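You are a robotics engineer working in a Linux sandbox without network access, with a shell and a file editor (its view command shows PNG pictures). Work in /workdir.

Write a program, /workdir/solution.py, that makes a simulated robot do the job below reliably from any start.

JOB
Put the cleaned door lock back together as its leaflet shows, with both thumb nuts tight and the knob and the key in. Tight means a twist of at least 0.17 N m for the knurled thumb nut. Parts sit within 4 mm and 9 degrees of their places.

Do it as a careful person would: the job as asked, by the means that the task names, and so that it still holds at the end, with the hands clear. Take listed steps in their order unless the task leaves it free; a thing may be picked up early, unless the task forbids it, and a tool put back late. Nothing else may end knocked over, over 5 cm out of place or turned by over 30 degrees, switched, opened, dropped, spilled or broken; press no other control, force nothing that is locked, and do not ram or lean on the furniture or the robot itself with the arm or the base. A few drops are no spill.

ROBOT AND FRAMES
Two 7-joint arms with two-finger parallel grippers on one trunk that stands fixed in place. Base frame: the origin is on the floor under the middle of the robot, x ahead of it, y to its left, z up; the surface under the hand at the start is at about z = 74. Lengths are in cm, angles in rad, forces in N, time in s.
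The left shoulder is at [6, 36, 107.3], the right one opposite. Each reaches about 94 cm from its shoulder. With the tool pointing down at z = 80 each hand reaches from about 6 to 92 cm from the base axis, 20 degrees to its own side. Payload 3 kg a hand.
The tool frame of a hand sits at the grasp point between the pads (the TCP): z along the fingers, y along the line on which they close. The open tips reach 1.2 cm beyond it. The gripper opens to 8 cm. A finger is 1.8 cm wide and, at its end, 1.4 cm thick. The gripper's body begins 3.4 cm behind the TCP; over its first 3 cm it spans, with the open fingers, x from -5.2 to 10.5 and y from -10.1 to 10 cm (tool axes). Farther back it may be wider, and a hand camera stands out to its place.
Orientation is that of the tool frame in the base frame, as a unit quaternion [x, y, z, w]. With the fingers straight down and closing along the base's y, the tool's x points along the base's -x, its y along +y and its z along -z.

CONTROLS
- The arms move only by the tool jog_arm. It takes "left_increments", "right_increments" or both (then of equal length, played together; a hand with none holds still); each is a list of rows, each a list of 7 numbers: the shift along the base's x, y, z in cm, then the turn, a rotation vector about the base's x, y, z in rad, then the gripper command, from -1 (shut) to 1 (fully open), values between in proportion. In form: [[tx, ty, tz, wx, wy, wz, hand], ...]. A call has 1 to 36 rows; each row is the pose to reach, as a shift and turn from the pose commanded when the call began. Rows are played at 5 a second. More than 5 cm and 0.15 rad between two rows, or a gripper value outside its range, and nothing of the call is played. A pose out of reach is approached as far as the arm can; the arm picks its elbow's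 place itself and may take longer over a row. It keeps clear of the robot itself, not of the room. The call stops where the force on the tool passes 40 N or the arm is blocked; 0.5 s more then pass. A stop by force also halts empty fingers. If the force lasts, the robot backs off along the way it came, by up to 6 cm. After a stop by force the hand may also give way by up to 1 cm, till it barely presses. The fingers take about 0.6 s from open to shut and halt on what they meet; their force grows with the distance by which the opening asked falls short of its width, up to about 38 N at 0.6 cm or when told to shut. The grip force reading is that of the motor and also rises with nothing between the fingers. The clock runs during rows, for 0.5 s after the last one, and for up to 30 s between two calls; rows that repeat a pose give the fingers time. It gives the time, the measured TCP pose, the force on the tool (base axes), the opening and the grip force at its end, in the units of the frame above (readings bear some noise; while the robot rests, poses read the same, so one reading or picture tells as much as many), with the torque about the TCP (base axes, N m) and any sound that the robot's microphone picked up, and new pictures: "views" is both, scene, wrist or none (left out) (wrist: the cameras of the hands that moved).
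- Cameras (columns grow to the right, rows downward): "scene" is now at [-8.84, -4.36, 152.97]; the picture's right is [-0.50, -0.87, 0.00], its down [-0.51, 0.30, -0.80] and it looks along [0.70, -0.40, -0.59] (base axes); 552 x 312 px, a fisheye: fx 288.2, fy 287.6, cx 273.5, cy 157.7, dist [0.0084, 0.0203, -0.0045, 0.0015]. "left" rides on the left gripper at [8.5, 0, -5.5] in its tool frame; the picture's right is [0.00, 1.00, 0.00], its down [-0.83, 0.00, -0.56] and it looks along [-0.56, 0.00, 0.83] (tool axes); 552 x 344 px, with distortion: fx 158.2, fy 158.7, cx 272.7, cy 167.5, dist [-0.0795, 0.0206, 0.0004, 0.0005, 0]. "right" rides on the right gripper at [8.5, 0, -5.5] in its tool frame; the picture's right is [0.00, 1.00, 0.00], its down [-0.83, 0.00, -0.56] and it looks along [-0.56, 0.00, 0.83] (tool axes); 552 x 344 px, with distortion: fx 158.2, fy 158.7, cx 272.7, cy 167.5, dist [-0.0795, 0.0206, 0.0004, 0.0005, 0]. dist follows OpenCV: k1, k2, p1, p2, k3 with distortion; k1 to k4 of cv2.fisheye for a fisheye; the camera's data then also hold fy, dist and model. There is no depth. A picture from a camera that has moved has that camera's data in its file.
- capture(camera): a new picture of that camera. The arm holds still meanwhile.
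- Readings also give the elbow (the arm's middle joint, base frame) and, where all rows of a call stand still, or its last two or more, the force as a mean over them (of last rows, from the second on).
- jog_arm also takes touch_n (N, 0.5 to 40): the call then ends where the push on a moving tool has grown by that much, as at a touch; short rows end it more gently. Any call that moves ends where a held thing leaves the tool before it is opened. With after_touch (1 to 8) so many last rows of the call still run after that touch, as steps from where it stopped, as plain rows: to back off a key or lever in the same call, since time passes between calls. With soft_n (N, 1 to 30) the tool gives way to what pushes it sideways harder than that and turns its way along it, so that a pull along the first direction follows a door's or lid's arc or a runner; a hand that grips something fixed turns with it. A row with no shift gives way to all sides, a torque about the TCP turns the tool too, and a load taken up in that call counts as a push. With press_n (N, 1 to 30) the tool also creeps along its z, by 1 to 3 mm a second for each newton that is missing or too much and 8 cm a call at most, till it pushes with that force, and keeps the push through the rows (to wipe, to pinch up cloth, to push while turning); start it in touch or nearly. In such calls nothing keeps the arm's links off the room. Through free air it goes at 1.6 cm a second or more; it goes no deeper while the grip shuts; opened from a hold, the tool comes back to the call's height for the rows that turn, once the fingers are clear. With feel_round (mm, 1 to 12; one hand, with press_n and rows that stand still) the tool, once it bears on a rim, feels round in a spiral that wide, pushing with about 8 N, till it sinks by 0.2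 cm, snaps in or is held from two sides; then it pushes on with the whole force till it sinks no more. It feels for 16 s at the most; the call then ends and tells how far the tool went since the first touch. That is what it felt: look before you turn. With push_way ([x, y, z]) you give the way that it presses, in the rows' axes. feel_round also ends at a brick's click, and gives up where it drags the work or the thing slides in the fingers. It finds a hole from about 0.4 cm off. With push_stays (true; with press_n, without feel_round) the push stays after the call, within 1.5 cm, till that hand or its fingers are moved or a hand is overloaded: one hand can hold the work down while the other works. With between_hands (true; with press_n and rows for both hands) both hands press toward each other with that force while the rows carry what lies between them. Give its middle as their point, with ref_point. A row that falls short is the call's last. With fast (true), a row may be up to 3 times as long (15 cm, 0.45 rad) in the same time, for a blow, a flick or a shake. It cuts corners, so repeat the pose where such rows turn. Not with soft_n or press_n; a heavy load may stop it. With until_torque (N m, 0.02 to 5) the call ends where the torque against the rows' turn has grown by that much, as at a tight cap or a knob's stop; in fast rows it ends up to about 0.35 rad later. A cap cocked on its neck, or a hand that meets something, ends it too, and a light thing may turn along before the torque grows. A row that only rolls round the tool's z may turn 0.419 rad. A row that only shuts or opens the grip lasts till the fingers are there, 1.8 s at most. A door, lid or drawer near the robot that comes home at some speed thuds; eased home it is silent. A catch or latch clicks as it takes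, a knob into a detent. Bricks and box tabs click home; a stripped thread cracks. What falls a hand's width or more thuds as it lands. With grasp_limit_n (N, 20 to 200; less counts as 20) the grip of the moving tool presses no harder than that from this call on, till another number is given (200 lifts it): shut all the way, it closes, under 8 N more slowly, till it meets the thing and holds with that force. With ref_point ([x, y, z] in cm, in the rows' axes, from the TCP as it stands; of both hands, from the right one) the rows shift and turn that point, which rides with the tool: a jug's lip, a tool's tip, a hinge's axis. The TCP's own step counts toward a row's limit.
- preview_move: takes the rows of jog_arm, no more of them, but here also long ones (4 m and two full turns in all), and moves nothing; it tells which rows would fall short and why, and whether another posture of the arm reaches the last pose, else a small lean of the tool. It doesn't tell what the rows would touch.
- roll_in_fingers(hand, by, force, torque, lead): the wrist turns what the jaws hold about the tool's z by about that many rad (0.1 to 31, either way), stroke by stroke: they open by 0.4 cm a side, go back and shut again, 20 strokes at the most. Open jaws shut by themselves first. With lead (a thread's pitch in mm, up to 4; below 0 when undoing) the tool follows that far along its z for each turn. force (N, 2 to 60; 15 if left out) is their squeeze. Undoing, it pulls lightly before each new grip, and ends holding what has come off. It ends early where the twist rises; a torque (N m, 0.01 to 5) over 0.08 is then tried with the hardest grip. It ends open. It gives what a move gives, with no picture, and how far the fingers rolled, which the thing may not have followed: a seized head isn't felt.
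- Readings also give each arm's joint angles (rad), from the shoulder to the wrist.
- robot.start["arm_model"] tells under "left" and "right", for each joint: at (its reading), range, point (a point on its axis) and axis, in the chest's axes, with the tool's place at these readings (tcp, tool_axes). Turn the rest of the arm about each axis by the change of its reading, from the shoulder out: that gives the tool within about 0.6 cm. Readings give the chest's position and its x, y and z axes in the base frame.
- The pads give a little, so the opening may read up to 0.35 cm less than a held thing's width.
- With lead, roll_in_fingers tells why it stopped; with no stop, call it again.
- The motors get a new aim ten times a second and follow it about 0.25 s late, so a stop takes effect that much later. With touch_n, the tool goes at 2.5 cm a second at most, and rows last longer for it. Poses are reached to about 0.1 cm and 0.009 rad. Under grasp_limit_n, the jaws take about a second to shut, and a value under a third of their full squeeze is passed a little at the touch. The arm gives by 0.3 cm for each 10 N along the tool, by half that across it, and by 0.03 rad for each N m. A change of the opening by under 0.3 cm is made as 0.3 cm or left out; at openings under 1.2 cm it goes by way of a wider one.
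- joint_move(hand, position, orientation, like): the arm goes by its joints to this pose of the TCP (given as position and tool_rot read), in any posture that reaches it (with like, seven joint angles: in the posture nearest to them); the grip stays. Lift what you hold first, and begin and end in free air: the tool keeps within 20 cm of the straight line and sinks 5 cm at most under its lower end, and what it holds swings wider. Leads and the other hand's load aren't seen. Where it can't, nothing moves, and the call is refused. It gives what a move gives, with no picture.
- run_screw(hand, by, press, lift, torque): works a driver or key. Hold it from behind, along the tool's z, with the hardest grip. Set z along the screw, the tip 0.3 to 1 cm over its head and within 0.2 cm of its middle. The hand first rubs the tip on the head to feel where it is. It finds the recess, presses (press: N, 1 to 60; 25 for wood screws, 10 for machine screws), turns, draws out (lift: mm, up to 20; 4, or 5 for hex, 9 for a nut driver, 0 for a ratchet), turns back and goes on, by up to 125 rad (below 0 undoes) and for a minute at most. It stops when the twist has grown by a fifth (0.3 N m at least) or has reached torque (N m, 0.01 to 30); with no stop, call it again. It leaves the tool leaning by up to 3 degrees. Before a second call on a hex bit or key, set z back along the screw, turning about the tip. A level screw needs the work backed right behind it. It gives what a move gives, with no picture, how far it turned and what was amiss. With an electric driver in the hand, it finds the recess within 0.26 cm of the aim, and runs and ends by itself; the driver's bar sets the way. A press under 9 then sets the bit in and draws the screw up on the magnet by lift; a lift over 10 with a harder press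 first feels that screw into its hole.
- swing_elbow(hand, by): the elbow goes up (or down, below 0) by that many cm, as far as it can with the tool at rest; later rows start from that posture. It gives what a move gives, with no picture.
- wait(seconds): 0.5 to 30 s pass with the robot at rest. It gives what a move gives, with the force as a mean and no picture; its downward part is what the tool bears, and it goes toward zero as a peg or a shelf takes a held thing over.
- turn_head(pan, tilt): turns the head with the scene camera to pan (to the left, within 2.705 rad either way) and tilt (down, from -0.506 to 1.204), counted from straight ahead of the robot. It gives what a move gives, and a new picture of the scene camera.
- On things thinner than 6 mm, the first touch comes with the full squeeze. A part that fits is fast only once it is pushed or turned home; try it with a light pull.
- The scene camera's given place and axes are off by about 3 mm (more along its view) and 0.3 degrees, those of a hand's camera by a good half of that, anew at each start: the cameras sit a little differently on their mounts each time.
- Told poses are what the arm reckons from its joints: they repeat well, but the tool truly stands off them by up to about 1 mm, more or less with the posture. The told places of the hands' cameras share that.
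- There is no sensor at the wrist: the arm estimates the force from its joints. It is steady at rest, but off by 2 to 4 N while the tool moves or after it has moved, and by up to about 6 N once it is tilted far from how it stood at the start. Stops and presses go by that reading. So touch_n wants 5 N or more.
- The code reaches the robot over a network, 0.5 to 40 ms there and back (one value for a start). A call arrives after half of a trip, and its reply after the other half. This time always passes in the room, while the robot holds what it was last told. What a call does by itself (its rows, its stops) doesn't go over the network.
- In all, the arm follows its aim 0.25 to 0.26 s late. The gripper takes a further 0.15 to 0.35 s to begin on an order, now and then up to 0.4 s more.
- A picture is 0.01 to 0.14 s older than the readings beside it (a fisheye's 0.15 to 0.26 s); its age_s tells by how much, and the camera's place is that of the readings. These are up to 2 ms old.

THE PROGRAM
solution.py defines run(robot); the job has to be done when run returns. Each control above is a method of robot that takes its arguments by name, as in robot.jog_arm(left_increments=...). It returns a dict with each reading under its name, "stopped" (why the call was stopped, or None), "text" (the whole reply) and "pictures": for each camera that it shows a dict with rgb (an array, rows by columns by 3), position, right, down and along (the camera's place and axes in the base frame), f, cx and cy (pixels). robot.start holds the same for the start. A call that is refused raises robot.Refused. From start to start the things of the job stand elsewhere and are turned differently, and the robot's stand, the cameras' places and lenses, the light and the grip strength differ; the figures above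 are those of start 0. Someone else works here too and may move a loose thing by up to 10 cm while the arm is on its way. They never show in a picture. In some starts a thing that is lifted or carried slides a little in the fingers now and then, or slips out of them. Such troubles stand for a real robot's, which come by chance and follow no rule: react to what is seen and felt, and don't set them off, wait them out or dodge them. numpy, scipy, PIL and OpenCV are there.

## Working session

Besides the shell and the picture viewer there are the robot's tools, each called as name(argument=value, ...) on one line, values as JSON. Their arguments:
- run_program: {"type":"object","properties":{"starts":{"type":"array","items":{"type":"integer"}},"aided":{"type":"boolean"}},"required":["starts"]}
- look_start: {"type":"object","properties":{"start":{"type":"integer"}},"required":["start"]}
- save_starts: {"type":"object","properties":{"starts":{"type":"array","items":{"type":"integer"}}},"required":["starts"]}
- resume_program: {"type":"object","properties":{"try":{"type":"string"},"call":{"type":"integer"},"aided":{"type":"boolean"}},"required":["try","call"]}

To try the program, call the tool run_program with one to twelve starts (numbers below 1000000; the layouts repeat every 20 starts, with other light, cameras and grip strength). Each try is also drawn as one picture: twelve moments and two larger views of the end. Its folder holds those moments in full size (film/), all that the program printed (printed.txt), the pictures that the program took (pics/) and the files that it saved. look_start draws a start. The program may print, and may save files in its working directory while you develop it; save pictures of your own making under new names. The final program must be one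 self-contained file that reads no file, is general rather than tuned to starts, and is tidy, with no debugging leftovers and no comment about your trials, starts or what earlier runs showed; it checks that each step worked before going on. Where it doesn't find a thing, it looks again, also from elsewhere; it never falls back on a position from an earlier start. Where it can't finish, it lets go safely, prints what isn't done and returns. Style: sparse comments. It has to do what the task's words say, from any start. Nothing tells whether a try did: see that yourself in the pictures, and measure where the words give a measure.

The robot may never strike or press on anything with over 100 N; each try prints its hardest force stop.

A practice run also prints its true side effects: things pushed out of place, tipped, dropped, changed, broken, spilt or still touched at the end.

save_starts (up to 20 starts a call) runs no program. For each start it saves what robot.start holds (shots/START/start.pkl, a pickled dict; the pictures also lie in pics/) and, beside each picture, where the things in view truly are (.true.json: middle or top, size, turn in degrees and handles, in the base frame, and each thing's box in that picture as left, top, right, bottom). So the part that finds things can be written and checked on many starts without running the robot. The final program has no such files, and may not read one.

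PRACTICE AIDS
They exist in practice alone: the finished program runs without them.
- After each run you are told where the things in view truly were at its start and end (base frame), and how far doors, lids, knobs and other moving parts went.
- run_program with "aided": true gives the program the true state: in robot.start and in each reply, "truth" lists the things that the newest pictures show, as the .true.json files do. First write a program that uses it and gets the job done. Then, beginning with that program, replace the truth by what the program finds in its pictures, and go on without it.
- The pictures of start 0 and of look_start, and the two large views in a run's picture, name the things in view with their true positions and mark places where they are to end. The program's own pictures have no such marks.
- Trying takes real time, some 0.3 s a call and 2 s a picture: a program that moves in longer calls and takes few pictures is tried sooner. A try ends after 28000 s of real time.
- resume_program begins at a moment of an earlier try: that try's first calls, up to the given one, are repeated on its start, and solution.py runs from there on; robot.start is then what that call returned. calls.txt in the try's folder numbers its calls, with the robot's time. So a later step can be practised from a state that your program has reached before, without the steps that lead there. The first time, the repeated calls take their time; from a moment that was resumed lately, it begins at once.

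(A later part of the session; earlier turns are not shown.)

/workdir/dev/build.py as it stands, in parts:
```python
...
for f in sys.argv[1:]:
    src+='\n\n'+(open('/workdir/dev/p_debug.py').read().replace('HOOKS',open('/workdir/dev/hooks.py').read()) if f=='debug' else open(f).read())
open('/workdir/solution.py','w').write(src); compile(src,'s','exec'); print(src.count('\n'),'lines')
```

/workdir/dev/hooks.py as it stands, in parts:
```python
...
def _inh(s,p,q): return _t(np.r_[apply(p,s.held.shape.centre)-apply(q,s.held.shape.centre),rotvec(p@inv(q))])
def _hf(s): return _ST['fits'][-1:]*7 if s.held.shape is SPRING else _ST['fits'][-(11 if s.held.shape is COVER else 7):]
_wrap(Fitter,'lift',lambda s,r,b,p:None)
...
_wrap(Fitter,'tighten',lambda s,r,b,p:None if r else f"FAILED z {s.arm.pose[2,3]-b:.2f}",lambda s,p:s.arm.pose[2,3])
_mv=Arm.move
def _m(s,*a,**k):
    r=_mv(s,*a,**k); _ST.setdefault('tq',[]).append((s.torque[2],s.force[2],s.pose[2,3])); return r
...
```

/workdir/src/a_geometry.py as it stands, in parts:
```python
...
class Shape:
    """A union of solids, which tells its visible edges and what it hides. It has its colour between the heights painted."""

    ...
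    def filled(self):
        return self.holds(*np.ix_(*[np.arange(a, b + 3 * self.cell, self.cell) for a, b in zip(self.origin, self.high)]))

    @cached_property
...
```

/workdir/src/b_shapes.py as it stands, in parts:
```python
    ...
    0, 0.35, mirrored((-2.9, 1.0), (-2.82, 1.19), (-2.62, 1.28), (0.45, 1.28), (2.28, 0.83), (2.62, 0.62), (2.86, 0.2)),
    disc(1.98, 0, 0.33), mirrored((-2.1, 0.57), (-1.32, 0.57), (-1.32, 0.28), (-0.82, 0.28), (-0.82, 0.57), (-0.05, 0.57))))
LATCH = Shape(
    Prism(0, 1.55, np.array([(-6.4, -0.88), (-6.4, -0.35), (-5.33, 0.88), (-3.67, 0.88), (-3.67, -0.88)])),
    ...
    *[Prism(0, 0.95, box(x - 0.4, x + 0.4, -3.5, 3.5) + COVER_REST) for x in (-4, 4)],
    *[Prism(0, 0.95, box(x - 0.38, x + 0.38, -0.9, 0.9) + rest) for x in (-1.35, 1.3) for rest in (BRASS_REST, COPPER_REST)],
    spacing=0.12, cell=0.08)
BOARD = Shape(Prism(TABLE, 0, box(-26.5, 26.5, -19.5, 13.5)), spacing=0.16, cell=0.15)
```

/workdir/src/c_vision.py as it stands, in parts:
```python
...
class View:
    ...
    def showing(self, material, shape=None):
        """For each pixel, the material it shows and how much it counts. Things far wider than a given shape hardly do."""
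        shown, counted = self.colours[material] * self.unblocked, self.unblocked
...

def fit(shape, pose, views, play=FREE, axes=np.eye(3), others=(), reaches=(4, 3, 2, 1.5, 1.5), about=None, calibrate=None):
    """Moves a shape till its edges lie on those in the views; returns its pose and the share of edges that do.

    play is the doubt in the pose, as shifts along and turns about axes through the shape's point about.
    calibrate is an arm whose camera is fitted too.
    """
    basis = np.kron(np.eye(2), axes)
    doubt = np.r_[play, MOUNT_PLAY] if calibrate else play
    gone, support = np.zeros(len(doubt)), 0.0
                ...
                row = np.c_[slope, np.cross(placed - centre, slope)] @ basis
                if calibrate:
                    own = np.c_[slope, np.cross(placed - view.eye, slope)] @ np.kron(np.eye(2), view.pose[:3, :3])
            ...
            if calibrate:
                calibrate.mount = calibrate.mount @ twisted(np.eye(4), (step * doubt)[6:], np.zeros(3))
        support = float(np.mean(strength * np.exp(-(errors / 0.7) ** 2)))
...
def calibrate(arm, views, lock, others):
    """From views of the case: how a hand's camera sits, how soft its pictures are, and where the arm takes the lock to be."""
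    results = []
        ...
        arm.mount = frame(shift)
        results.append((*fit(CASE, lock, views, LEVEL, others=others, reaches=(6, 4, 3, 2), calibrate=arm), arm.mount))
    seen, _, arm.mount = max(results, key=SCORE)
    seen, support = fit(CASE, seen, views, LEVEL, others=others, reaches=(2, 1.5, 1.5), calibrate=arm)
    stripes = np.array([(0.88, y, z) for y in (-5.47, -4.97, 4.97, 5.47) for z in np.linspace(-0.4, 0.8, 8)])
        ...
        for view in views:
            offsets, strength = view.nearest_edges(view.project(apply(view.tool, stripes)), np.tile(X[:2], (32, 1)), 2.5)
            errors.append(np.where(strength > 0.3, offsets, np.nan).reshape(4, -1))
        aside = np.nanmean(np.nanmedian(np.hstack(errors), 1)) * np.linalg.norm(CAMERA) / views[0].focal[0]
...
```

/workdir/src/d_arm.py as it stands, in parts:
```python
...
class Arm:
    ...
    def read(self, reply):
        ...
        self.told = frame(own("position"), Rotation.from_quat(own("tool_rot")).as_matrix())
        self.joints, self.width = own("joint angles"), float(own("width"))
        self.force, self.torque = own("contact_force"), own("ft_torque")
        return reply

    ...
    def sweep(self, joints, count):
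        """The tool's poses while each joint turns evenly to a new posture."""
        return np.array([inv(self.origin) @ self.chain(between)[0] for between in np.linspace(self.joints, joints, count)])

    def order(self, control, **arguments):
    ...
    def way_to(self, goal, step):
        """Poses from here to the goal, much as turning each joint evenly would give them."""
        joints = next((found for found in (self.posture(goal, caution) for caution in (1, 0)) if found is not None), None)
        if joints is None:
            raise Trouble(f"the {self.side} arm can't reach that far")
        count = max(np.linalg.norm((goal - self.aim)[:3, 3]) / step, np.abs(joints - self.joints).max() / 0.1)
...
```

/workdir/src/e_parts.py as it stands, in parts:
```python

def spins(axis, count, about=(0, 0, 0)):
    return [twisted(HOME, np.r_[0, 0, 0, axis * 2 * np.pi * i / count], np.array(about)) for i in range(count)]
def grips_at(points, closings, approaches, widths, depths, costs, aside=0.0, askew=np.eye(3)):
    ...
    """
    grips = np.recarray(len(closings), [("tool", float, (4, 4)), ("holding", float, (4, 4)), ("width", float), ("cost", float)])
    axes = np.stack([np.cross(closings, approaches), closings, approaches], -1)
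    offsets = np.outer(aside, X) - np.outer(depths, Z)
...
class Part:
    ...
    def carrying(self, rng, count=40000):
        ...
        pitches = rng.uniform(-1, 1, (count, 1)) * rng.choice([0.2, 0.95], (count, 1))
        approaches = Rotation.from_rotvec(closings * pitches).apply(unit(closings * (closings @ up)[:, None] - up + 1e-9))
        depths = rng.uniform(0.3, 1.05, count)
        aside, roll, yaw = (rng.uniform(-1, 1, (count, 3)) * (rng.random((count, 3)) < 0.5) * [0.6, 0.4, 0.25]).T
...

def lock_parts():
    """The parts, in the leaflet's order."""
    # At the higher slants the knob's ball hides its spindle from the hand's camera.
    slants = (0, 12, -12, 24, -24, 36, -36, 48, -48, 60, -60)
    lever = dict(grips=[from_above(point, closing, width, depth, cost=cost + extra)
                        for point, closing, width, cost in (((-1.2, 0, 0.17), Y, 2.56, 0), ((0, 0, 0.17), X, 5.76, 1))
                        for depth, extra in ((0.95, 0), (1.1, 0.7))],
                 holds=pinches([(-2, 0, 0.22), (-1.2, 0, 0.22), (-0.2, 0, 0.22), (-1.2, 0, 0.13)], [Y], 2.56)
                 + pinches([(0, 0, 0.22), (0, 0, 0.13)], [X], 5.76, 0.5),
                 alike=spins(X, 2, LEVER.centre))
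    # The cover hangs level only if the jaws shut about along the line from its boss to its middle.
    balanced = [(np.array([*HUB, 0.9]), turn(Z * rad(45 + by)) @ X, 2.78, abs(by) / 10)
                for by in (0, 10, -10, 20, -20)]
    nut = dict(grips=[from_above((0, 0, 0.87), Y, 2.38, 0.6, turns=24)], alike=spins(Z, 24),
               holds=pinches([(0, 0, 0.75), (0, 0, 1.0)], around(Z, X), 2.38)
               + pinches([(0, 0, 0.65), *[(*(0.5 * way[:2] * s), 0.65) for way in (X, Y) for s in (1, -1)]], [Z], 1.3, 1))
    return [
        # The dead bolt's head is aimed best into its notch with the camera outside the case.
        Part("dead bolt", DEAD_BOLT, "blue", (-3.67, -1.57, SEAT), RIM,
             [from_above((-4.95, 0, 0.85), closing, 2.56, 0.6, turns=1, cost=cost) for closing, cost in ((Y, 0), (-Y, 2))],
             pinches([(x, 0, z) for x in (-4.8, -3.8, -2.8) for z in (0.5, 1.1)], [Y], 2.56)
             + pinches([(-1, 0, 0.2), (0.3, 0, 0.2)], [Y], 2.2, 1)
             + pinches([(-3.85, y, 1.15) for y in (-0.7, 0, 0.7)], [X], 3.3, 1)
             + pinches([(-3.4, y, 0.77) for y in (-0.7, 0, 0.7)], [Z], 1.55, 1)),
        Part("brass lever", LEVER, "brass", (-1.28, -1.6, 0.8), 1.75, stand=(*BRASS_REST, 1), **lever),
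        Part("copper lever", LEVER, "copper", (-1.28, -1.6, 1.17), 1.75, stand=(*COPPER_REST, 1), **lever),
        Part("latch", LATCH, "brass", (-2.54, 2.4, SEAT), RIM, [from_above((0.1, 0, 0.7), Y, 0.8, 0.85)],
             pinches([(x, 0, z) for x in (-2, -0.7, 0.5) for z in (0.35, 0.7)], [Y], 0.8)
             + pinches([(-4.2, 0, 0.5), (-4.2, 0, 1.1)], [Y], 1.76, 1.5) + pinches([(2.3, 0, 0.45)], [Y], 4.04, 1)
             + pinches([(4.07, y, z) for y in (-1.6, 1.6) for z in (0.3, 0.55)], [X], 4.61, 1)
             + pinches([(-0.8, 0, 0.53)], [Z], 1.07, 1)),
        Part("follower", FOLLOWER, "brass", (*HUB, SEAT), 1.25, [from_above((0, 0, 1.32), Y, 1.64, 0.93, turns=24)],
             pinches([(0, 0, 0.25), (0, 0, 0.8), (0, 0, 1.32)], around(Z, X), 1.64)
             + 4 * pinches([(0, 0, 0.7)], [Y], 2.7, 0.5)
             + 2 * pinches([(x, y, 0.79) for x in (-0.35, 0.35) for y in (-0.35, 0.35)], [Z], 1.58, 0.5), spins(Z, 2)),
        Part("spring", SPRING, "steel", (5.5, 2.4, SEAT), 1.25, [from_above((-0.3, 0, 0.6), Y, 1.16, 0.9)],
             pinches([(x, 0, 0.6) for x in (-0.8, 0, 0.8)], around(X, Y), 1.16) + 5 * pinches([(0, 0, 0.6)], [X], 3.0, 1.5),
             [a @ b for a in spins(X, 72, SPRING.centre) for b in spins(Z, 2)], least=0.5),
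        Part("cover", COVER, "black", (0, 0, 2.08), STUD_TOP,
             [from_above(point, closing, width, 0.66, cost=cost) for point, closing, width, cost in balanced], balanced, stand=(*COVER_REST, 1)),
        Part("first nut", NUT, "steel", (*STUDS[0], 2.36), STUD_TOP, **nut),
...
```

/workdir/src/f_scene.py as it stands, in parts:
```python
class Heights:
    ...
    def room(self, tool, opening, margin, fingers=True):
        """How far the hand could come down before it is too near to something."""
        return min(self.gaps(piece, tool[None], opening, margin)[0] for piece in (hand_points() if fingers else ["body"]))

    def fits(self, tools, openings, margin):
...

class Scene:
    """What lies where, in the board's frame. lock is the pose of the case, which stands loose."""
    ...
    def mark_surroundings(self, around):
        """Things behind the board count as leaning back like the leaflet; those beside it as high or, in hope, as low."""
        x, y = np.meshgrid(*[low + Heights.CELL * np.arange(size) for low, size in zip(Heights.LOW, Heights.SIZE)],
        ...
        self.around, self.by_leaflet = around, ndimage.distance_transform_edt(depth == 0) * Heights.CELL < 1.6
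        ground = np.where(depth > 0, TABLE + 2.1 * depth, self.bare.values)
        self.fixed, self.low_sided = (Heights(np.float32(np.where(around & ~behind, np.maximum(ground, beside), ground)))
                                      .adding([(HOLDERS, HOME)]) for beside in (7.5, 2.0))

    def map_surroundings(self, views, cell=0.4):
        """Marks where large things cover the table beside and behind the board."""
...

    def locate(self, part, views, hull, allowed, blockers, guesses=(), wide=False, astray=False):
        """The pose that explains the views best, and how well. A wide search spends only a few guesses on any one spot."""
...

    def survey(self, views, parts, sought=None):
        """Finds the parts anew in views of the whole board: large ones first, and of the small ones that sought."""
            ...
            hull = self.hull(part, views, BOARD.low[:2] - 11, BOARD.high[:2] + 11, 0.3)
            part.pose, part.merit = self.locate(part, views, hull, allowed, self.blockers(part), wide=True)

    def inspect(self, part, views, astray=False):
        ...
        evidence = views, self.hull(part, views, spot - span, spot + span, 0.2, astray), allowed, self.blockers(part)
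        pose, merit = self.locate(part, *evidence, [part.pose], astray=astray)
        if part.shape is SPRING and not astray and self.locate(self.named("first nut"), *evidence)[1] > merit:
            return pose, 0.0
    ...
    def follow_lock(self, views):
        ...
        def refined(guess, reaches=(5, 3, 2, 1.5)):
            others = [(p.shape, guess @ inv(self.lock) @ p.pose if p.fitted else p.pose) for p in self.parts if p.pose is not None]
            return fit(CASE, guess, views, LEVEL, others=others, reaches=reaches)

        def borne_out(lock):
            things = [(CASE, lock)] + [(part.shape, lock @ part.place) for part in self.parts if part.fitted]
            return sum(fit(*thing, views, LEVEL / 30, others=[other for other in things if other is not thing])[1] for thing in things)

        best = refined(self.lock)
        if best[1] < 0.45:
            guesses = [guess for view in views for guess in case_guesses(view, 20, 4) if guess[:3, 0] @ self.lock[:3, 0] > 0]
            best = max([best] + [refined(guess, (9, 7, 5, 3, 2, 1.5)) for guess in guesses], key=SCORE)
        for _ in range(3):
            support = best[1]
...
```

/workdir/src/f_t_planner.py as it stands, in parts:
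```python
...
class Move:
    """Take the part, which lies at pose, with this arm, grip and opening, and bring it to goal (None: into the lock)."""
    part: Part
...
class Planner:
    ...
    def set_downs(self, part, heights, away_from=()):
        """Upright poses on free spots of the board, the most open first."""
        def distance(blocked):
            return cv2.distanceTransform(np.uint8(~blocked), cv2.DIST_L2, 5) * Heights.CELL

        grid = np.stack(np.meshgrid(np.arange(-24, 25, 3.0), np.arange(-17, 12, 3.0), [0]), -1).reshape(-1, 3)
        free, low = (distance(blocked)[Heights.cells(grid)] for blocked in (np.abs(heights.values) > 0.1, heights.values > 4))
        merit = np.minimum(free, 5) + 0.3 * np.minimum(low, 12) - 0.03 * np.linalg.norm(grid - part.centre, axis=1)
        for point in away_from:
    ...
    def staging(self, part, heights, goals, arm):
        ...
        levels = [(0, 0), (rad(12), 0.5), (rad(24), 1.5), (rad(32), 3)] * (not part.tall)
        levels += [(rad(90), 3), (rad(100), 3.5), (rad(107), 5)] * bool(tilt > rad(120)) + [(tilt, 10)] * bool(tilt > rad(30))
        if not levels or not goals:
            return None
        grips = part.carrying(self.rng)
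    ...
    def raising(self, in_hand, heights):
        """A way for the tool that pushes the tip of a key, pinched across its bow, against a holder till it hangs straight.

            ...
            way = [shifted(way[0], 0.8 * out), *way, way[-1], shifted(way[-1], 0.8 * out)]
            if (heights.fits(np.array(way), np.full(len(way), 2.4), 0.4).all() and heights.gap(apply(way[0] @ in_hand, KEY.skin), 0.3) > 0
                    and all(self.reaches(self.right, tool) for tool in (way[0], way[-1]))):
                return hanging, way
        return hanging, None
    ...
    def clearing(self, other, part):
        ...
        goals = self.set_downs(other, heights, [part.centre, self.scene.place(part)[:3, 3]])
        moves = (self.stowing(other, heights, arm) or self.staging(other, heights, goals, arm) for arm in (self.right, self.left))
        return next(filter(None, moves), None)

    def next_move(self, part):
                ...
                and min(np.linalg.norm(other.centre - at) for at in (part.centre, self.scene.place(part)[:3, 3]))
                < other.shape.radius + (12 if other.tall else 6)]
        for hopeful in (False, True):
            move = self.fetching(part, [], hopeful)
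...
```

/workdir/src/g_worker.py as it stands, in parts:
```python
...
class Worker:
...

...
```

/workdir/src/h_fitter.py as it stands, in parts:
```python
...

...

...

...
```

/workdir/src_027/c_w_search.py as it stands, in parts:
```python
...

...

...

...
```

```bash
cd /workdir && cp -r src src_028 && cat > tmp/e.py <<'E'
import sys,re; sys.path.insert(0,'dev')
from sub import sub
sub('a_geometry.py',
'"""A union of solids, which tells its visible edges and what it hides. It has its colour between the heights painted."""',
'"""A union of solids that tells its visible edges and what it hides. It has its colour between heights painted."""',
'''        return self.holds(*np.ix_(*[np.arange(a, b + 3 * self.cell, self.cell) for a, b in zip(self.origin, self.high)]))
''','''        lines = [np.arange(a, b + 3 * self.cell, self.cell) for a, b in zip(self.origin, self.high)]
        return self.holds(*np.ix_(*lines))
''')
sub('b_shapes.py',
'''    disc(1.98, 0, 0.33), mirrored((-2.1,''','''    disc(1.98, 0, 0.33),
    mirrored((-2.1,''',
'''    *[Prism(0, 0.95, box(x - 0.38, x + 0.38, -0.9, 0.9) + rest) for x in (-1.35, 1.3) for rest in (BRASS_REST, COPPER_REST)],
''','''    *[Prism(0, 0.95, box(x - 0.38, x + 0.38, -0.9, 0.9) + rest)
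      for x in (-1.35, 1.3) for rest in (BRASS_REST, COPPER_REST)],
''')
sub('c_vision.py',
'"""For each pixel, the material it shows and how much it counts. Things far wider than a given shape hardly do."""',
'"""How much each pixel shows a material and how much it counts. Things far wider than the shape hardly do."""',
'''def fit(shape, pose, views, play=FREE, axes=np.eye(3), others=(), reaches=(4, 3, 2, 1.5, 1.5), about=None, calibrate=None):
''','''def fit(shape, pose, views, play=FREE, axes=np.eye(3), others=(), reaches=(4, 3, 2, 1.5, 1.5), about=None, arm=None):
''',
'    calibrate is an arm whose camera is fitted too.','    Given an arm, its camera\'s seat is fitted too.',
'if calibrate else play','if arm else play','if calibrate:','if arm:','calibrate.mount = calibrate.mount @','arm.mount = arm.mount @',
'''        results.append((*fit(CASE, lock, views, LEVEL, others=others, reaches=(6, 4, 3, 2), calibrate=arm), arm.mount))''',
'''        results.append((*fit(CASE, lock, views, LEVEL, others=others, reaches=(6, 4, 3, 2), arm=arm), arm.mount))''',
'reaches=(2, 1.5, 1.5), calibrate=arm)','reaches=(2, 1.5, 1.5), arm=arm)',
'"""From views of the case: how a hand\'s camera sits, how soft its pictures are, and where the arm takes the lock to be."""',
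'"""From views of the case: how an arm\'s camera and fingers sit, how soft its pictures are and where the lock is."""',
'''            offsets, strength = view.nearest_edges(view.project(apply(view.tool, stripes)), np.tile(X[:2], (32, 1)), 2.5)
''','''            pixels = view.project(apply(view.tool, stripes))
            offsets, strength = view.nearest_edges(pixels, np.tile(X[:2], (len(pixels), 1)), 2.5)
''')
sub('c_w_search.py',
'''        ground gives the height under points, and the shape may lie lifts over it; toppled is the chance that it isn't upright.
''','''        ground gives the height under points, and the shape may lie lifts over it.
        toppled is the chance that it isn't upright.
''',
'''        odds = (top * (1.05 - ndimage.uniform_filter(top, round(7 / self.cell))) ** 2 * allowed(self.grid[:, :, 0])).ravel()
        spots = self.grid[:, :, 0].reshape(-1, 3)[rng.choice(len(odds), count, p=(odds + 1e-9) / (odds + 1e-9).sum())]
''','''        alone = 1.05 - ndimage.uniform_filter(top, round(7 / self.cell))
        odds = (top * alone ** 2 * allowed(self.grid[:, :, 0])).ravel() + 1e-9
        spots = self.grid[:, :, 0].reshape(-1, 3)[rng.choice(len(odds), count, p=odds / odds.sum())]
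''',
'''        turns = turns * Rotation.from_rotvec(0.4 * odd[:, None] * rng.normal(size=(count, 3))) * Rotation.from_rotvec(sides)
''','''        tilts = 0.4 * odd[:, None] * rng.normal(size=(count, 3))
        turns = turns * Rotation.from_rotvec(tilts) * Rotation.from_rotvec(sides)
''',
'''            return self.match(shape, axes, centres) - 0.06 * (spots[:, 2] + (odd | sides.any(1))) - ~allowed(centres), centres
''','''            oddness = spots[:, 2] + (odd | sides.any(1))
            return self.match(shape, axes, centres) - 0.06 * oddness - ~allowed(centres), centres
''',
'''        order = np.argsort(-merit)
        return [frame(centre - axes @ shape.centre, axes) for centre, axes in zip(centres[order], turns.as_matrix()[order])]
''','''        axes = turns.as_matrix()
        return [frame(centres[i] - axes[i] @ shape.centre, axes[i]) for i in np.argsort(-merit)]
''')
sub('d_arm.py',
'''        return np.array([inv(self.origin) @ self.chain(between)[0] for between in np.linspace(self.joints, joints, count)])
''','''        return inv(self.origin) @ [self.chain(between)[0] for between in np.linspace(self.joints, joints, count)]
''',
'''        joints = next((found for found in (self.posture(goal, caution) for caution in (1, 0)) if found is not None), None)
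        if joints is None:
''','''        joints = self.posture(goal)
        joints = self.posture(goal, 0) if joints is None else joints
        if joints is None:
''',
'''        self.joints, self.width = own("joint angles"), float(own("width"))
        self.force, self.torque = own("contact_force"), own("ft_torque")
''','''        self.joints, self.width, self.force = own("joint angles"), float(own("width")), own("contact_force")
''')
s=open('src/e_parts.py').read()
s=s.replace('''    grips = np.recarray(len(closings), [("tool", float, (4, 4)), ("holding", float, (4, 4)), ("width", float), ("cost", float)])
''','''    grips = np.recarray(len(closings), GRIP)
''').replace('''def spins(axis''','''GRIP = [("tool", float, (4, 4)), ("holding", float, (4, 4)), ("width", float), ("cost", float)]


def spins(axis''',1).replace('''        approaches = Rotation.from_rotvec(closings * pitches).apply(unit(closings * (closings @ up)[:, None] - up + 1e-9))
''','''        steepest = unit(closings * (closings @ up)[:, None] - up + 1e-9)
        approaches = Rotation.from_rotvec(closings * pitches).apply(steepest)
''')
s=s[:s.index('def lock_parts')]+'''def lock_parts():
    """The parts, in the leaflet's order."""
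    # The dead bolt's head is aimed best into its notch with the camera outside the case.
    dead_bolt = dict(
        grips=[from_above((-4.95, 0, 0.85), way, 2.56, 0.6, turns=1, cost=cost) for way, cost in ((Y, 0), (-Y, 2))],
        holds=pinches([(x, 0, z) for x in (-4.8, -3.8, -2.8) for z in (0.5, 1.1)], [Y], 2.56)
        + pinches([(-1, 0, 0.2), (0.3, 0, 0.2)], [Y], 2.2, 1)
        + pinches([(-3.85, y, 1.15) for y in (-0.7, 0, 0.7)], [X], 3.3, 1)
        + pinches([(-3.4, y, 0.77) for y in (-0.7, 0, 0.7)], [Z], 1.55, 1))
    lever = dict(
        grips=[from_above(point, closing, width, depth, cost=cost + extra)
               for point, closing, width, cost in (((-1.2, 0, 0.17), Y, 2.56, 0), ((0, 0, 0.17), X, 5.76, 1))
               for depth, extra in ((0.95, 0), (1.1, 0.7))],
        holds=pinches([(-2, 0, 0.22), (-1.2, 0, 0.22), (-0.2, 0, 0.22), (-1.2, 0, 0.13)], [Y], 2.56)
        + pinches([(0, 0, 0.22), (0, 0, 0.13)], [X], 5.76, 0.5),
        alike=spins(X, 2, LEVER.centre))
    latch = dict(
        grips=[from_above((0.1, 0, 0.7), Y, 0.8, 0.85)],
        holds=pinches([(x, 0, z) for x in (-2, -0.7, 0.5) for z in (0.35, 0.7)], [Y], 0.8)
        + pinches([(-4.2, 0, 0.5), (-4.2, 0, 1.1)], [Y], 1.76, 1.5)
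        + pinches([(2.3, 0, 0.45)], [Y], 4.04, 1)
        + pinches([(4.07, y, z) for y in (-1.6, 1.6) for z in (0.3, 0.55)], [X], 4.61, 1)
        + pinches([(-0.8, 0, 0.53)], [Z], 1.07, 1))
    follower = dict(
        grips=[from_above((0, 0, 1.32), Y, 1.64, 0.93, turns=24)],
        holds=pinches([(0, 0, 0.25), (0, 0, 0.8), (0, 0, 1.32)], around(Z, X), 1.64)
        + 4 * pinches([(0, 0, 0.7)], [Y], 2.7, 0.5)
        + 2 * pinches([(x, y, 0.79) for x in (-0.35, 0.35) for y in (-0.35, 0.35)], [Z], 1.58, 0.5),
        alike=spins(Z, 2))
    spring = dict(
        grips=[from_above((-0.3, 0, 0.6), Y, 1.16, 0.9)],
        holds=pinches([(x, 0, 0.6) for x in (-0.8, 0, 0.8)], around(X, Y), 1.16)
        + 5 * pinches([(0, 0, 0.6)], [X], 3.0, 1.5),
        alike=[a @ b for a in spins(X, 72, SPRING.centre) for b in spins(Z, 2)], least=0.5)
    # The cover hangs level only if the jaws shut about along the line from its boss to its middle.
    balanced = [(np.array([*HUB, 0.9]), turn(Z * rad(45 + by)) @ X, 2.78, abs(by) / 10) for by in (0, 10, -10, 20, -20)]
    cover = dict(
        grips=[from_above(point, closing, width, 0.66, cost=cost) for point, closing, width, cost in balanced],
        holds=balanced)
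    nut = dict(
        grips=[from_above((0, 0, 0.87), Y, 2.38, 0.6, turns=24)],
        holds=pinches([(0, 0, 0.75), (0, 0, 1.0)], around(Z, X), 2.38)
        + pinches([(x, y, 0.65) for x, y in ((0, 0), (0.5, 0), (-0.5, 0), (0, 0.5), (0, -0.5))], [Z], 1.3, 1),
        alike=spins(Z, 24))
    key = dict(
        grips=[from_above(BOW, Y, 0.44, 0.35, (0, 12, -12))],
        holds=3 * pinches([BOW], [X], 2.4) + 3 * pinches([BOW], [Y], 0.44)
        + pinches([BOW], around(Y, X)[2:5] + around(Y, X)[-4:-1], 2.4, 1)
        + pinches([(0, 0, 3.4), (0, 0, 2.3)], around(Z, X)[::3], 0.56, 1)
        + pinches([(0, 0, 3.4)], [Z], 6.8, 2))
    # At the higher slants the knob's ball hides its spindle from the hand's camera.
    knob = dict(
        grips=[from_above((0, 0, 4.95), Y, 4.4, 0.34, [slant], 24, cost=2.5 * (slant > 12))
               for slant in (0, 12, -12, 24, -24, 36, -36, 48, -48, 60, -60)],
        holds=pinches([(0, 0, 4.95)], around(Z, X), 4.4), alike=spins(Z, 4), least=0.6)
    return [Part("dead bolt", DEAD_BOLT, "blue", (-3.67, -1.57, SEAT), RIM, **dead_bolt),
            Part("brass lever", LEVER, "brass", (-1.28, -1.6, 0.8), 1.75, stand=(*BRASS_REST, 1), **lever),
            Part("copper lever", LEVER, "copper", (-1.28, -1.6, 1.17), 1.75, stand=(*COPPER_REST, 1), **lever),
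            Part("latch", LATCH, "brass", (-2.54, 2.4, SEAT), RIM, **latch),
            Part("follower", FOLLOWER, "brass", (*HUB, SEAT), 1.25, **follower),
            Part("spring", SPRING, "steel", (5.5, 2.4, SEAT), 1.25, **spring),
            Part("cover", COVER, "black", (0, 0, 2.08), STUD_TOP, stand=(*COVER_REST, 1), **cover),
            Part("first nut", NUT, "steel", (*STUDS[0], 2.36), STUD_TOP, **nut),
            Part("second nut", NUT, "steel", (*STUDS[1], 2.36), STUD_TOP, **nut),
            Part("key", KEY, "steel", (*KEYHOLE, SEAT), 2.35, stand=(*KEY_HOLDER, 0), **key),
            Part("knob", KNOB, "brass", (*HUB, 0.85), 3.4, stand=(*KNOB_HOLDER, 0.3), **knob)]
'''
open('src/e_parts.py','w').write(s)

s=open('src/f_scene.py').read()
a,b=s.index('    def locate('),s.index('    def survey(')
s=s[:a]+'''    def locate(self, *evidence, guesses=(), wide=False, astray=False):
        return Search(self, *evidence, wide, astray).best(guesses)

'''+s[b:]
s=s.replace('''    def locate(self, *evidence, guesses=(), wide=False, astray=False):
        return Search(self, *evidence, wide, astray).best(guesses)

''','')
s=s.replace('''class Scene:''','''class Search:
    """Looks for a part in some views, at the spots that are allowed. Its findings are poses with their merit."""

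    def __init__(self, scene, part, views, hull, allowed, blockers, wide=False, astray=False):
        self.scene, self.part, self.shape, self.views, self.hull = scene, part, part.shape, views, hull
        self.allowed, self.blockers, self.wide, self.astray = allowed, blockers, wide, astray
        self.effort = 3 if astray else 1
        movable = [other for other in scene.parts if other.tall or not other.fitted]
        self.solid = scene.bare.adding([(HOLDERS, HOME), *scene.things(*movable)])

    def centre(self, pose):
        return apply(pose, self.shape.centre)

    def refined(self, pose, play=FREE):
        centre = self.centre(pose)
        seeing = [view for view in self.views if sample(view.unblocked, view.project(centre[None]))[0] > 0.5]
        seeing = sorted(seeing, key=lambda view: np.linalg.norm(view.eye - centre))[:6 if self.astray else 4]
        near = [(other, at) for other, at in self.blockers
                if np.linalg.norm(apply(at, other.centre) - centre) < other.radius + self.shape.radius + 6]
        pose, support = fit(self.shape, pose, seeing, play, others=near, reaches=(5, 3.5, 2.5, 1.5, 1.5))
        pose = self.part.righted(pose)
        return pose, support + self.credit(pose, seeing, near)

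    def credit(self, pose, seeing, near):
        """What speaks for a pose besides its edges: its colour, and that it is likely, possible and in sight."""
        scene, part, shape = self.scene, self.part, self.shape
        centre, skin = self.centre(pose), apply(pose, shape.skin)
        colour = self.hull.match(shape, pose[None, :3, :3], centre[None])[0]
        on_cover = part.tall and pose[2, 2] > 0.995 and abs(pose[2, 3] - RIM) < 0.3
        likely = part.on_stand(pose) or self.astray and (on_cover or scene.sits(part, pose))
        sunk = max(0, -scene.bare.gap(skin) - 0.15)
        sunk += 0 if likely else 3 * np.mean(skin[:, 2] < self.solid.at(skin, -0.3) - 0.4)
        top = apply(pose, shape.centre + shape.probes[0][np.argsort(shape.probes[1] @ pose[2, :3])[-50:]])
        hidden = max(0, (0.5 if likely else 0.85) - np.any([view.sees(top, near) for view in seeing], 0).mean())
        smooth = 1 - max(view.coils(pose, near) for view in self.views) if shape is SPRING and not self.wide else 0
        barred = scene.by_leaflet[Heights.cells(centre)] or not self.allowed(centre)
        return 0.5 * colour + 0.15 * likely - sunk - 1.2 * hidden - 0.3 * smooth - barred

    def guesses(self, expected, found):
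        """Poses worth refining. A wide search spends only a few on any one spot."""
        part = self.part
        guesses = [pose for pose in (*expected, part.stand, self.scene.place(part) if self.astray else None)
                   if pose is not None and self.allowed(self.centre(pose))]
        for pose in found:
            if len(guesses) == (11 if self.wide else 9 * self.effort):
                break
            crowd = sum(np.linalg.norm(self.centre(pose) - self.centre(other)) < 5 for other in guesses)
            if not (self.wide and crowd > 3) and all(part.apart(pose, other) > 0.6 for other in guesses):
                guesses.append(pose)
        return guesses

    def levelled(self, best):
        """A part that seems to lie almost level mostly does so altogether."""
        part, shape, (pose, merit) = self.part, self.shape, best
        up = pose[:3, 2] * np.sign(pose[2, 2])
        if angle(up, Z) > rad(14):
            return best
        level, other = self.refined(twisted(pose, np.r_[0, 0, 0, rotvec(aligning(up, Z))], self.centre(pose)), UPRIGHT)
        ground = part.stand[2, 3] if part.on_stand(level) else self.scene.bare.at(apply(level, shape.skin)).max()
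        afloat = apply(level, shape.corners)[:, 2].min() - ground
        if abs(afloat) < 0.25:
            level = self.refined(shifted(level, -afloat * Z), LEVEL)[0]
        return (level, other) if other > merit - (0.2 if shape in (KNOB, NUT) else 0.05) else best

    def best(self, *expected):
        shape, rng = self.shape, np.random.default_rng(0)
        lifts, toppled = ((0, 0.4, 1, 2.3), 0.6) if self.astray else ((0, 0, 1), 0.3)
        count = 800 if self.wide else 300 * self.effort
        found = self.hull.search(shape, self.scene.bare.at, self.allowed, count, lifts, toppled)
        best = max([*map(self.refined, self.guesses(expected, found)), self.refined(found[0], FREE / 1000)], key=SCORE)
        if self.part.tall and not self.part.on_stand(best[0]):
            head = Z * (shape.high[2] - 1.2)
            swivelled = [other for pose in (best[0], found[0]) for other in self.hull.swivel(shape, pose, head)]
            best = max([best, *map(self.refined, swivelled)], key=SCORE)
        for _ in range(6 * self.effort):
            twist = rng.normal(size=6) * np.repeat([0.25, min(0.3, 0.4 / shape.radius)], 3)
            best = max(best, self.refined(twisted(best[0], twist, self.centre(best[0]))), key=SCORE)
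        for flip in (spins(axis, 2, shape.centre)[1] for axis in (X, Y)):
            best = max(best, self.refined(best[0] @ flip), key=SCORE)
        return self.levelled(best)


class Scene:''')
open('src/f_scene.py','w').write(s)
sub('f_scene.py',
'self.locate(part, views, hull, allowed, self.blockers(part), wide=True)','Search(self, part, views, hull, allowed, self.blockers(part), wide=True).best()',
'self.locate(part, *evidence, [part.pose], astray=astray)','Search(self, part, *evidence, astray=astray).best(part.pose)',
'self.locate(self.named("first nut"), *evidence)[1]','Search(self, self.named("first nut"), *evidence).best()[1]',
'''        return min(self.gaps(piece, tool[None], opening, margin)[0] for piece in (hand_points() if fingers else ["body"]))
''','''        pieces = hand_points() if fingers else ["body"]
        return min(self.gaps(piece, tool[None], opening, margin)[0] for piece in pieces)
''',
'"""Things behind the board count as leaning back like the leaflet; those beside it as high or, in hope, as low."""',
'"""Things behind the board count as leaning back like the leaflet; those beside it as high, or low in hope."""',
'''        self.fixed, self.low_sided = (Heights(np.float32(np.where(around & ~behind, np.maximum(ground, beside), ground)))
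                                      .adding([(HOLDERS, HOME)]) for beside in (7.5, 2.0))
''','''        self.fixed, self.low_sided = (
            Heights(np.float32(np.where(around & ~behind, np.maximum(ground, beside), ground))).adding([(HOLDERS, HOME)])
            for beside in (7.5, 2.0))
'''.replace('''            Heights(np.float32(np.where(around & ~behind, np.maximum(ground, beside), ground))).adding([(HOLDERS, HOME)])
            for beside in (7.5, 2.0))''','''            Heights(np.float32(np.where(beside, np.maximum(ground, height), ground))).adding([(HOLDERS, HOME)])
            for height in (7.5, 2.0))'''),
'''        ground = np.where(depth > 0, TABLE + 2.1 * depth, self.bare.values)
''','''        ground, beside = np.where(depth > 0, TABLE + 2.1 * depth, self.bare.values), around & ~behind
''',
'''            others = [(p.shape, guess @ inv(self.lock) @ p.pose if p.fitted else p.pose) for p in self.parts if p.pose is not None]
''','''            others = [(part.shape, guess @ inv(self.lock) @ part.pose if part.fitted else part.pose)
                      for part in self.parts if part.pose is not None]
''',
'''            return sum(fit(*thing, views, LEVEL / 30, others=[other for other in things if other is not thing])[1] for thing in things)
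''','''            return sum(fit(*thing, views, LEVEL / 30, others=[other for other in things if other is not thing])[1]
                       for thing in things)
''',
'''            guesses = [guess for view in views for guess in case_guesses(view, 20, 4) if guess[:3, 0] @ self.lock[:3, 0] > 0]
''','''            guesses = [guess for view in views for guess in case_guesses(view, 20, 4)
                       if guess[:3, 0] @ self.lock[:3, 0] > 0]
''')
sub('f_t_planner.py',
'"""Take the part, which lies at pose, with this arm, grip and opening, and bring it to goal (None: into the lock)."""',
'"""Take the part, lying at pose, with this arm, grip and opening, and bring it to goal (None: into the lock)."""',
'''        def distance(blocked):
            return cv2.distanceTransform(np.uint8(~blocked), cv2.DIST_L2, 5) * Heights.CELL
''','''        def distance(blocked):
            return cv2.distanceTransform(np.uint8(~blocked), cv2.DIST_L2, 5)[Heights.cells(grid)] * Heights.CELL
''',
'''        free, low = (distance(blocked)[Heights.cells(grid)] for blocked in (np.abs(heights.values) > 0.1, heights.values > 4))
''','''        free, low = distance(np.abs(heights.values) > 0.1), distance(heights.values > 4)
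''',
'''        levels += [(rad(90), 3), (rad(100), 3.5), (rad(107), 5)] * bool(tilt > rad(120)) + [(tilt, 10)] * bool(tilt > rad(30))
''','''        levels += [(rad(90), 3), (rad(100), 3.5), (rad(107), 5)] * bool(tilt > rad(120))
        levels += [(tilt, 10)] * bool(tilt > rad(30))
''',
'"""A way for the tool that pushes the tip of a key, pinched across its bow, against a holder till it hangs straight.',
'"""A way that pushes the tip of a key, pinched across its bow, against a holder till the key hangs straight.',
'''            if (heights.fits(np.array(way), np.full(len(way), 2.4), 0.4).all() and heights.gap(apply(way[0] @ in_hand, KEY.skin), 0.3) > 0
''','''            if (heights.fits(np.array(way), np.full(len(way), 2.4), 0.4).all()
                    and heights.gap(apply(way[0] @ in_hand, KEY.skin), 0.3) > 0
''',
'''        moves = (self.stowing(other, heights, arm) or self.staging(other, heights, goals, arm) for arm in (self.right, self.left))
''','''        moves = (self.stowing(other, heights, arm) or self.staging(other, heights, goals, arm)
                 for arm in (self.right, self.left))
''',
'''                < other.shape.radius + (12 if other.tall else 6)]
''','''                < other.shape.radius + (12 if other.tall else 6)]
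        rather_left = sorted(near, key=lambda other: (other.shape is not KEY, -np.linalg.norm(other.centre - part.centre)))
'''.replace('''        rather_left = sorted(near, key=lambda other: (other.shape is not KEY, -np.linalg.norm(other.centre - part.centre)))
''','''        rather_kept = sorted(near, key=lambda one: (one.shape is not KEY, -np.linalg.norm(one.centre - part.centre)))
'''),
'for other in sorted(near, key=lambda other: (other.shape is not KEY, -np.linalg.norm(other.centre - part.centre))):','for other in rather_kept:')
sub('g_worker.py',
'"""A pose from which to see the centre and, if may be, the whole round it, not at the bearings taken; and its bearing."""',
'"""A pose, with its bearing, that shows the centre and if may be the whole, and isn\'t at a bearing taken."""',
'''        missing = [part for part in scene.loose if (scene.gone(part, views) if part.sure else part is sought or not part.astray)]
''','''        missing = [part for part in scene.loose
                   if (scene.gone(part, views) if part.sure else part is sought or not part.astray)]
''')
sub('h_fitter.py',
'''BOLT_TRIES = [(0, aside, 0) for aside in (0, 0.06, -0.06, 0.12, -0.12)] + [(0.15, 0.03, 0), (-0.15, -0.03, 0), (0, 0.18, 0), (0, -0.18, 0)]
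''','''BOLT_TRIES = [(0, 0, 0), (0, 0.06, 0), (0, -0.06, 0), (0, 0.12, 0), (0, -0.12, 0),
              (0.15, 0.03, 0), (-0.15, -0.03, 0), (0, 0.18, 0), (0, -0.18, 0)]
''',
'''    ((0.13 * ahead, 0.12 * aside, 0) for ahead in range(-3, 4) for aside in range(-2, 3) if 0 < abs(ahead) + abs(aside) < 4),
''','''    ((0.13 * i, 0.12 * j, 0) for i in range(-3, 4) for j in range(-2, 3) if 0 < abs(i) + abs(j) < 4),
''',
'"""Picks the parts up and puts them in. gripped is the held part\'s pose in the tool frame, in_hand the same as last seen."""',
'"""Puts the parts in. gripped is the held part\'s pose in the tool frame, and in_hand the same as last seen."""',
'"""Goes straight to a pose or to a touch on the way, with the part still in the fingers; tells whether it touched."""',
'"""Takes the held part straight to a pose of the tool, or to a touch on the way; tells whether it touched."""',
'"""Fits the held part, or a piece of it, in a view; returns its pose in the tool frame and the support for that."""',
'"""Fits the held part, or a piece of it, in a view; returns its pose in the tool frame and the support."""',
'''        pose, support = fit(shape, tool @ guess, [view], play, tool[:3, :3] @ plumb(tool), whole, reaches, apply(inv(guess), PADS))
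''','''        axes, pinched = tool[:3, :3] @ plumb(tool), apply(inv(guess), PADS)
        pose, support = fit(shape, tool @ guess, [view], play, axes, whole, reaches, pinched)
''',
'''        slid, better = max([found for found in fits if apply(found[0], pinched)[2] > PADS[2] - 0.15], key=SCORE, default=(None, 0))
''','''        downward = [found for found in fits if apply(found[0], pinched)[2] > PADS[2] - 0.15]
        slid, better = max(downward, key=SCORE, default=(None, 0))
''',
'''                arm.follow([shifted(above, self.scene.lock[:3, 0] * (along - short)) for along in (-0.2, 0, 0.15, 0.28, 0.28, 0.15, 0.07)])
''','''                arm.follow([shifted(above, self.scene.lock[:3, 0] * (along - short))
                            for along in (-0.2, 0, 0.15, 0.28, 0.28, 0.15, 0.07)])
''',
'"""Lowers the tool toward a height, feeling for the way past edges; tells whether it came within leeway of it."""',
'"""Lowers the tool toward a height, feeling for the way past edges; tells whether it came within leeway."""',
'"""If the held part\'s tip stands on the rim of its hole, turns it or taps round till it sinks; tells whether it did."""',
'"""If the held part\'s tip stands on the rim of its hole, turns it or taps round; tells whether it sank."""',
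'''        twists = np.c_[0.12 * np.sin(2 * phases), 0.12 * np.sin(3 * phases), (floor - arm.aim[2, 3]) * ramp(phases, -1, np.pi),
                       np.outer(rad(1.5) * np.sin(phases), Z)]
''','''        twists = np.c_[0.12 * np.sin(2 * phases), 0.12 * np.sin(3 * phases),
                       (floor - arm.aim[2, 3]) * ramp(phases, -1, np.pi), np.outer(rad(1.5) * np.sin(phases), Z)]
''',
'"""Runs the nut between the fingers down its stud till it resists for good, and turns it tight; tells whether it is."""',
'"""Runs the nut down its stud till it resists for good, and turns it tight; tells whether it is."""',
'"""Looks whether the part sits in its place, and how the others do; in doubt, it looks again from other sides."""',
'"""Looks whether the part sits in its place, and how the others do; in doubt, again from other sides."""',
'''            views += self.look_round(apply(scene.place(amiss[0]), amiss[0].shape.centre), apply(scene.lock, CASE.corners), taken)
''','''            centre = apply(scene.place(amiss[0]), amiss[0].shape.centre)
            views += self.look_round(centre, apply(scene.lock, CASE.corners), taken)
''',
'''                amiss = [one for one in (*others, part) if not scene.check_seat(one, views) and (one.tall or one is part)]
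''','''                amiss = [one for one in (*others, part)
                         if not scene.check_seat(one, views) and (one.tall or one is part)]
''',
'''        on_stud = 0 < part.rolled < SPINNING and np.abs((move.pose - self.scene.place(part))[:3, 3] / [0.4, 0.4, 0.9]).max() < 1
''','''        off = np.abs(move.pose - self.scene.place(part))[:3, 3]
        on_stud = 0 < part.rolled < SPINNING and np.all(off < [0.4, 0.4, 0.9])
''')
sub('dev/hooks.py',"_mv=Arm.move\n","""_rd=Arm.read
def _r(s,reply): s.torque=np.array(reply[s.side+'_ft_torque']); return _rd(s,reply)
Arm.read=_r
_mv=Arm.move
""",
"""def _hf(s): return _ST['fits'][-1:]*7 if s.held.shape is SPRING else _ST['fits'][-(11 if s.held.shape is COVER else 7):]""",
"""def _hf(s): return _ST['fits'][-1:]*7 if s.held.shape is SPRING else _ST['fits'][-(11 if s.held.shape is COVER else 10 if s.held.shape in BOLTS else 7):]""")
E
python tmp/e.py && awk 'length>120 {print FILENAME":"FNR": "$0}' src/*.py; python dev/unused.py; python dev/build.py; sed -n 108,122p src/h_fitter.py; grep -ln "locate\|calibrate=" dev/*.py
mkdir -p tmp/old && rm -rf tmp/old/* && cp -r dev tmp/old/dev && cp -r src_028 tmp/old/src
(python dev/t_ins.py 028_start14 normal . 0 1 4 > tmp/i_new.txt & python tmp/old/dev/t_ins.py 028_start14 normal . 0 1 4 > tmp/i_old.txt; wait); diff <(sed 's/ [0-9]*s\b//' tmp/i_new.txt) <(sed 's/ [0-9]*s\b//' tmp/i_old.txt); cat tmp/i_new.txt
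```

```text
unused ['run']
creases {'spacing'}
2145 lines
        """Finds the held part in a new picture, which it returns.

        Thin parts are hard to make out against the dark lock, and the spring's coils would pass for a slide.
        """
        part, shape, view = self.held, self.held.shape, self.arm.look()
        if (shape is KNOB or self.edgewise) and not over_lock:
            self.square_up(view)
        guesses = [self.turned(Z * yaw) for yaw in ((0, 2, -2, 4, -4) if shape is COVER else (0,))]
        if shape in BOLTS:
            guesses += [shifted(self.gripped, along * X) for along in (-0.24, -0.12, 0.12)]
        self.in_hand, support = max((self.in_fingers(view, shape, guess) for guess in guesses), key=SCORE)
        if shape is SPRING:
            return view
        slides = [shifted(self.gripped, down * plumb(view.tool)[:, 2]) for down in (0, 0.5)]
        slides += [self.turned(Y * pitch) for pitch in (10, -10, 22, -22)]
dev/t82b.py
dev/t88.py
dev/t_blur.py
dev/t_fit.py
dev/t_sp2.py
028/141 dead b v16 d0 z0.8 t0 old 1.00/0.1 NEW 1.00/0.1 t0 3s
028/141 latch v73 d0 z0.6 t21 old 1.02/0.2 NEW 1.02/0.2 t21 4s
028/141 spring v112 d0 z0.6 t0 old 0.74/0.1 NEW 0.74/0.1 t0 4s
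028/141 second v148 d0 z0.6 t0 old 1.00/0.1 NEW 0.98/0.1 t0 2s
028/145 brass  v27 d0 z1.3 t0 old 1.18/0.2 NEW 1.18/0.2 t0 2s
028/145 follow v70 d0 z-0.0 t90 old 0.96/0.2 NEW 0.96/0.2 t88 2s
028/145 follow v92 d0 z1.0 t90 old 1.16/0.2 NEW 1.16/0.2 t90 2s
028/145 first  v131 d0 z0.7 t0 old 1.03/0.2 NEW 1.05/0.2 t0 2s
028/146 dead b v16 d0 z0.8 t0 old 1.08/0.1 NEW 1.08/0.1 t0 4s
028/146 follow v57 d0 z0.1 t16 old 1.08/0.1 NEW 1.08/0.1 t16 2s
028/146 second v116 d0 z0.6 t0 old 1.04/0.2 NEW 1.05/0.2 t0 2s
028/148 latch v46 d0 z0.8 t0 old 1.09/0.1 NEW 1.09/0.1 t0 4s
028/148 first  v105 d0 z0.6 t0 old 1.00/0.2 NEW 1.03/0.2 t0 3s
028/148 knob v142 d0 z1.5 t72 old 0.81/0.1 NEW 0.81/0.1 t71 9s
```

```bash
cd /workdir && df -h . | tail -1; du -sh runs; ls runs/028_start131 | head; ls runs/028_start131/pics | head -4; sed -n 20,24p runs/028_start131/calls.txt | cut -c1-400
```

```text
/dev/vda        252G  8.2G   73G  11% /
6.8G	runs
calls.txt
film
film.png
log.txt
pics
printed.txt
rec.pkl
solution.py
000_left.json
000_left.png
000_right.json
000_right.png
20 40.1 s capture
21 42.5 s jog_arm
22 42.5 s capture
23 51.4 s jog_arm
24 52.1 s jog_arm
```

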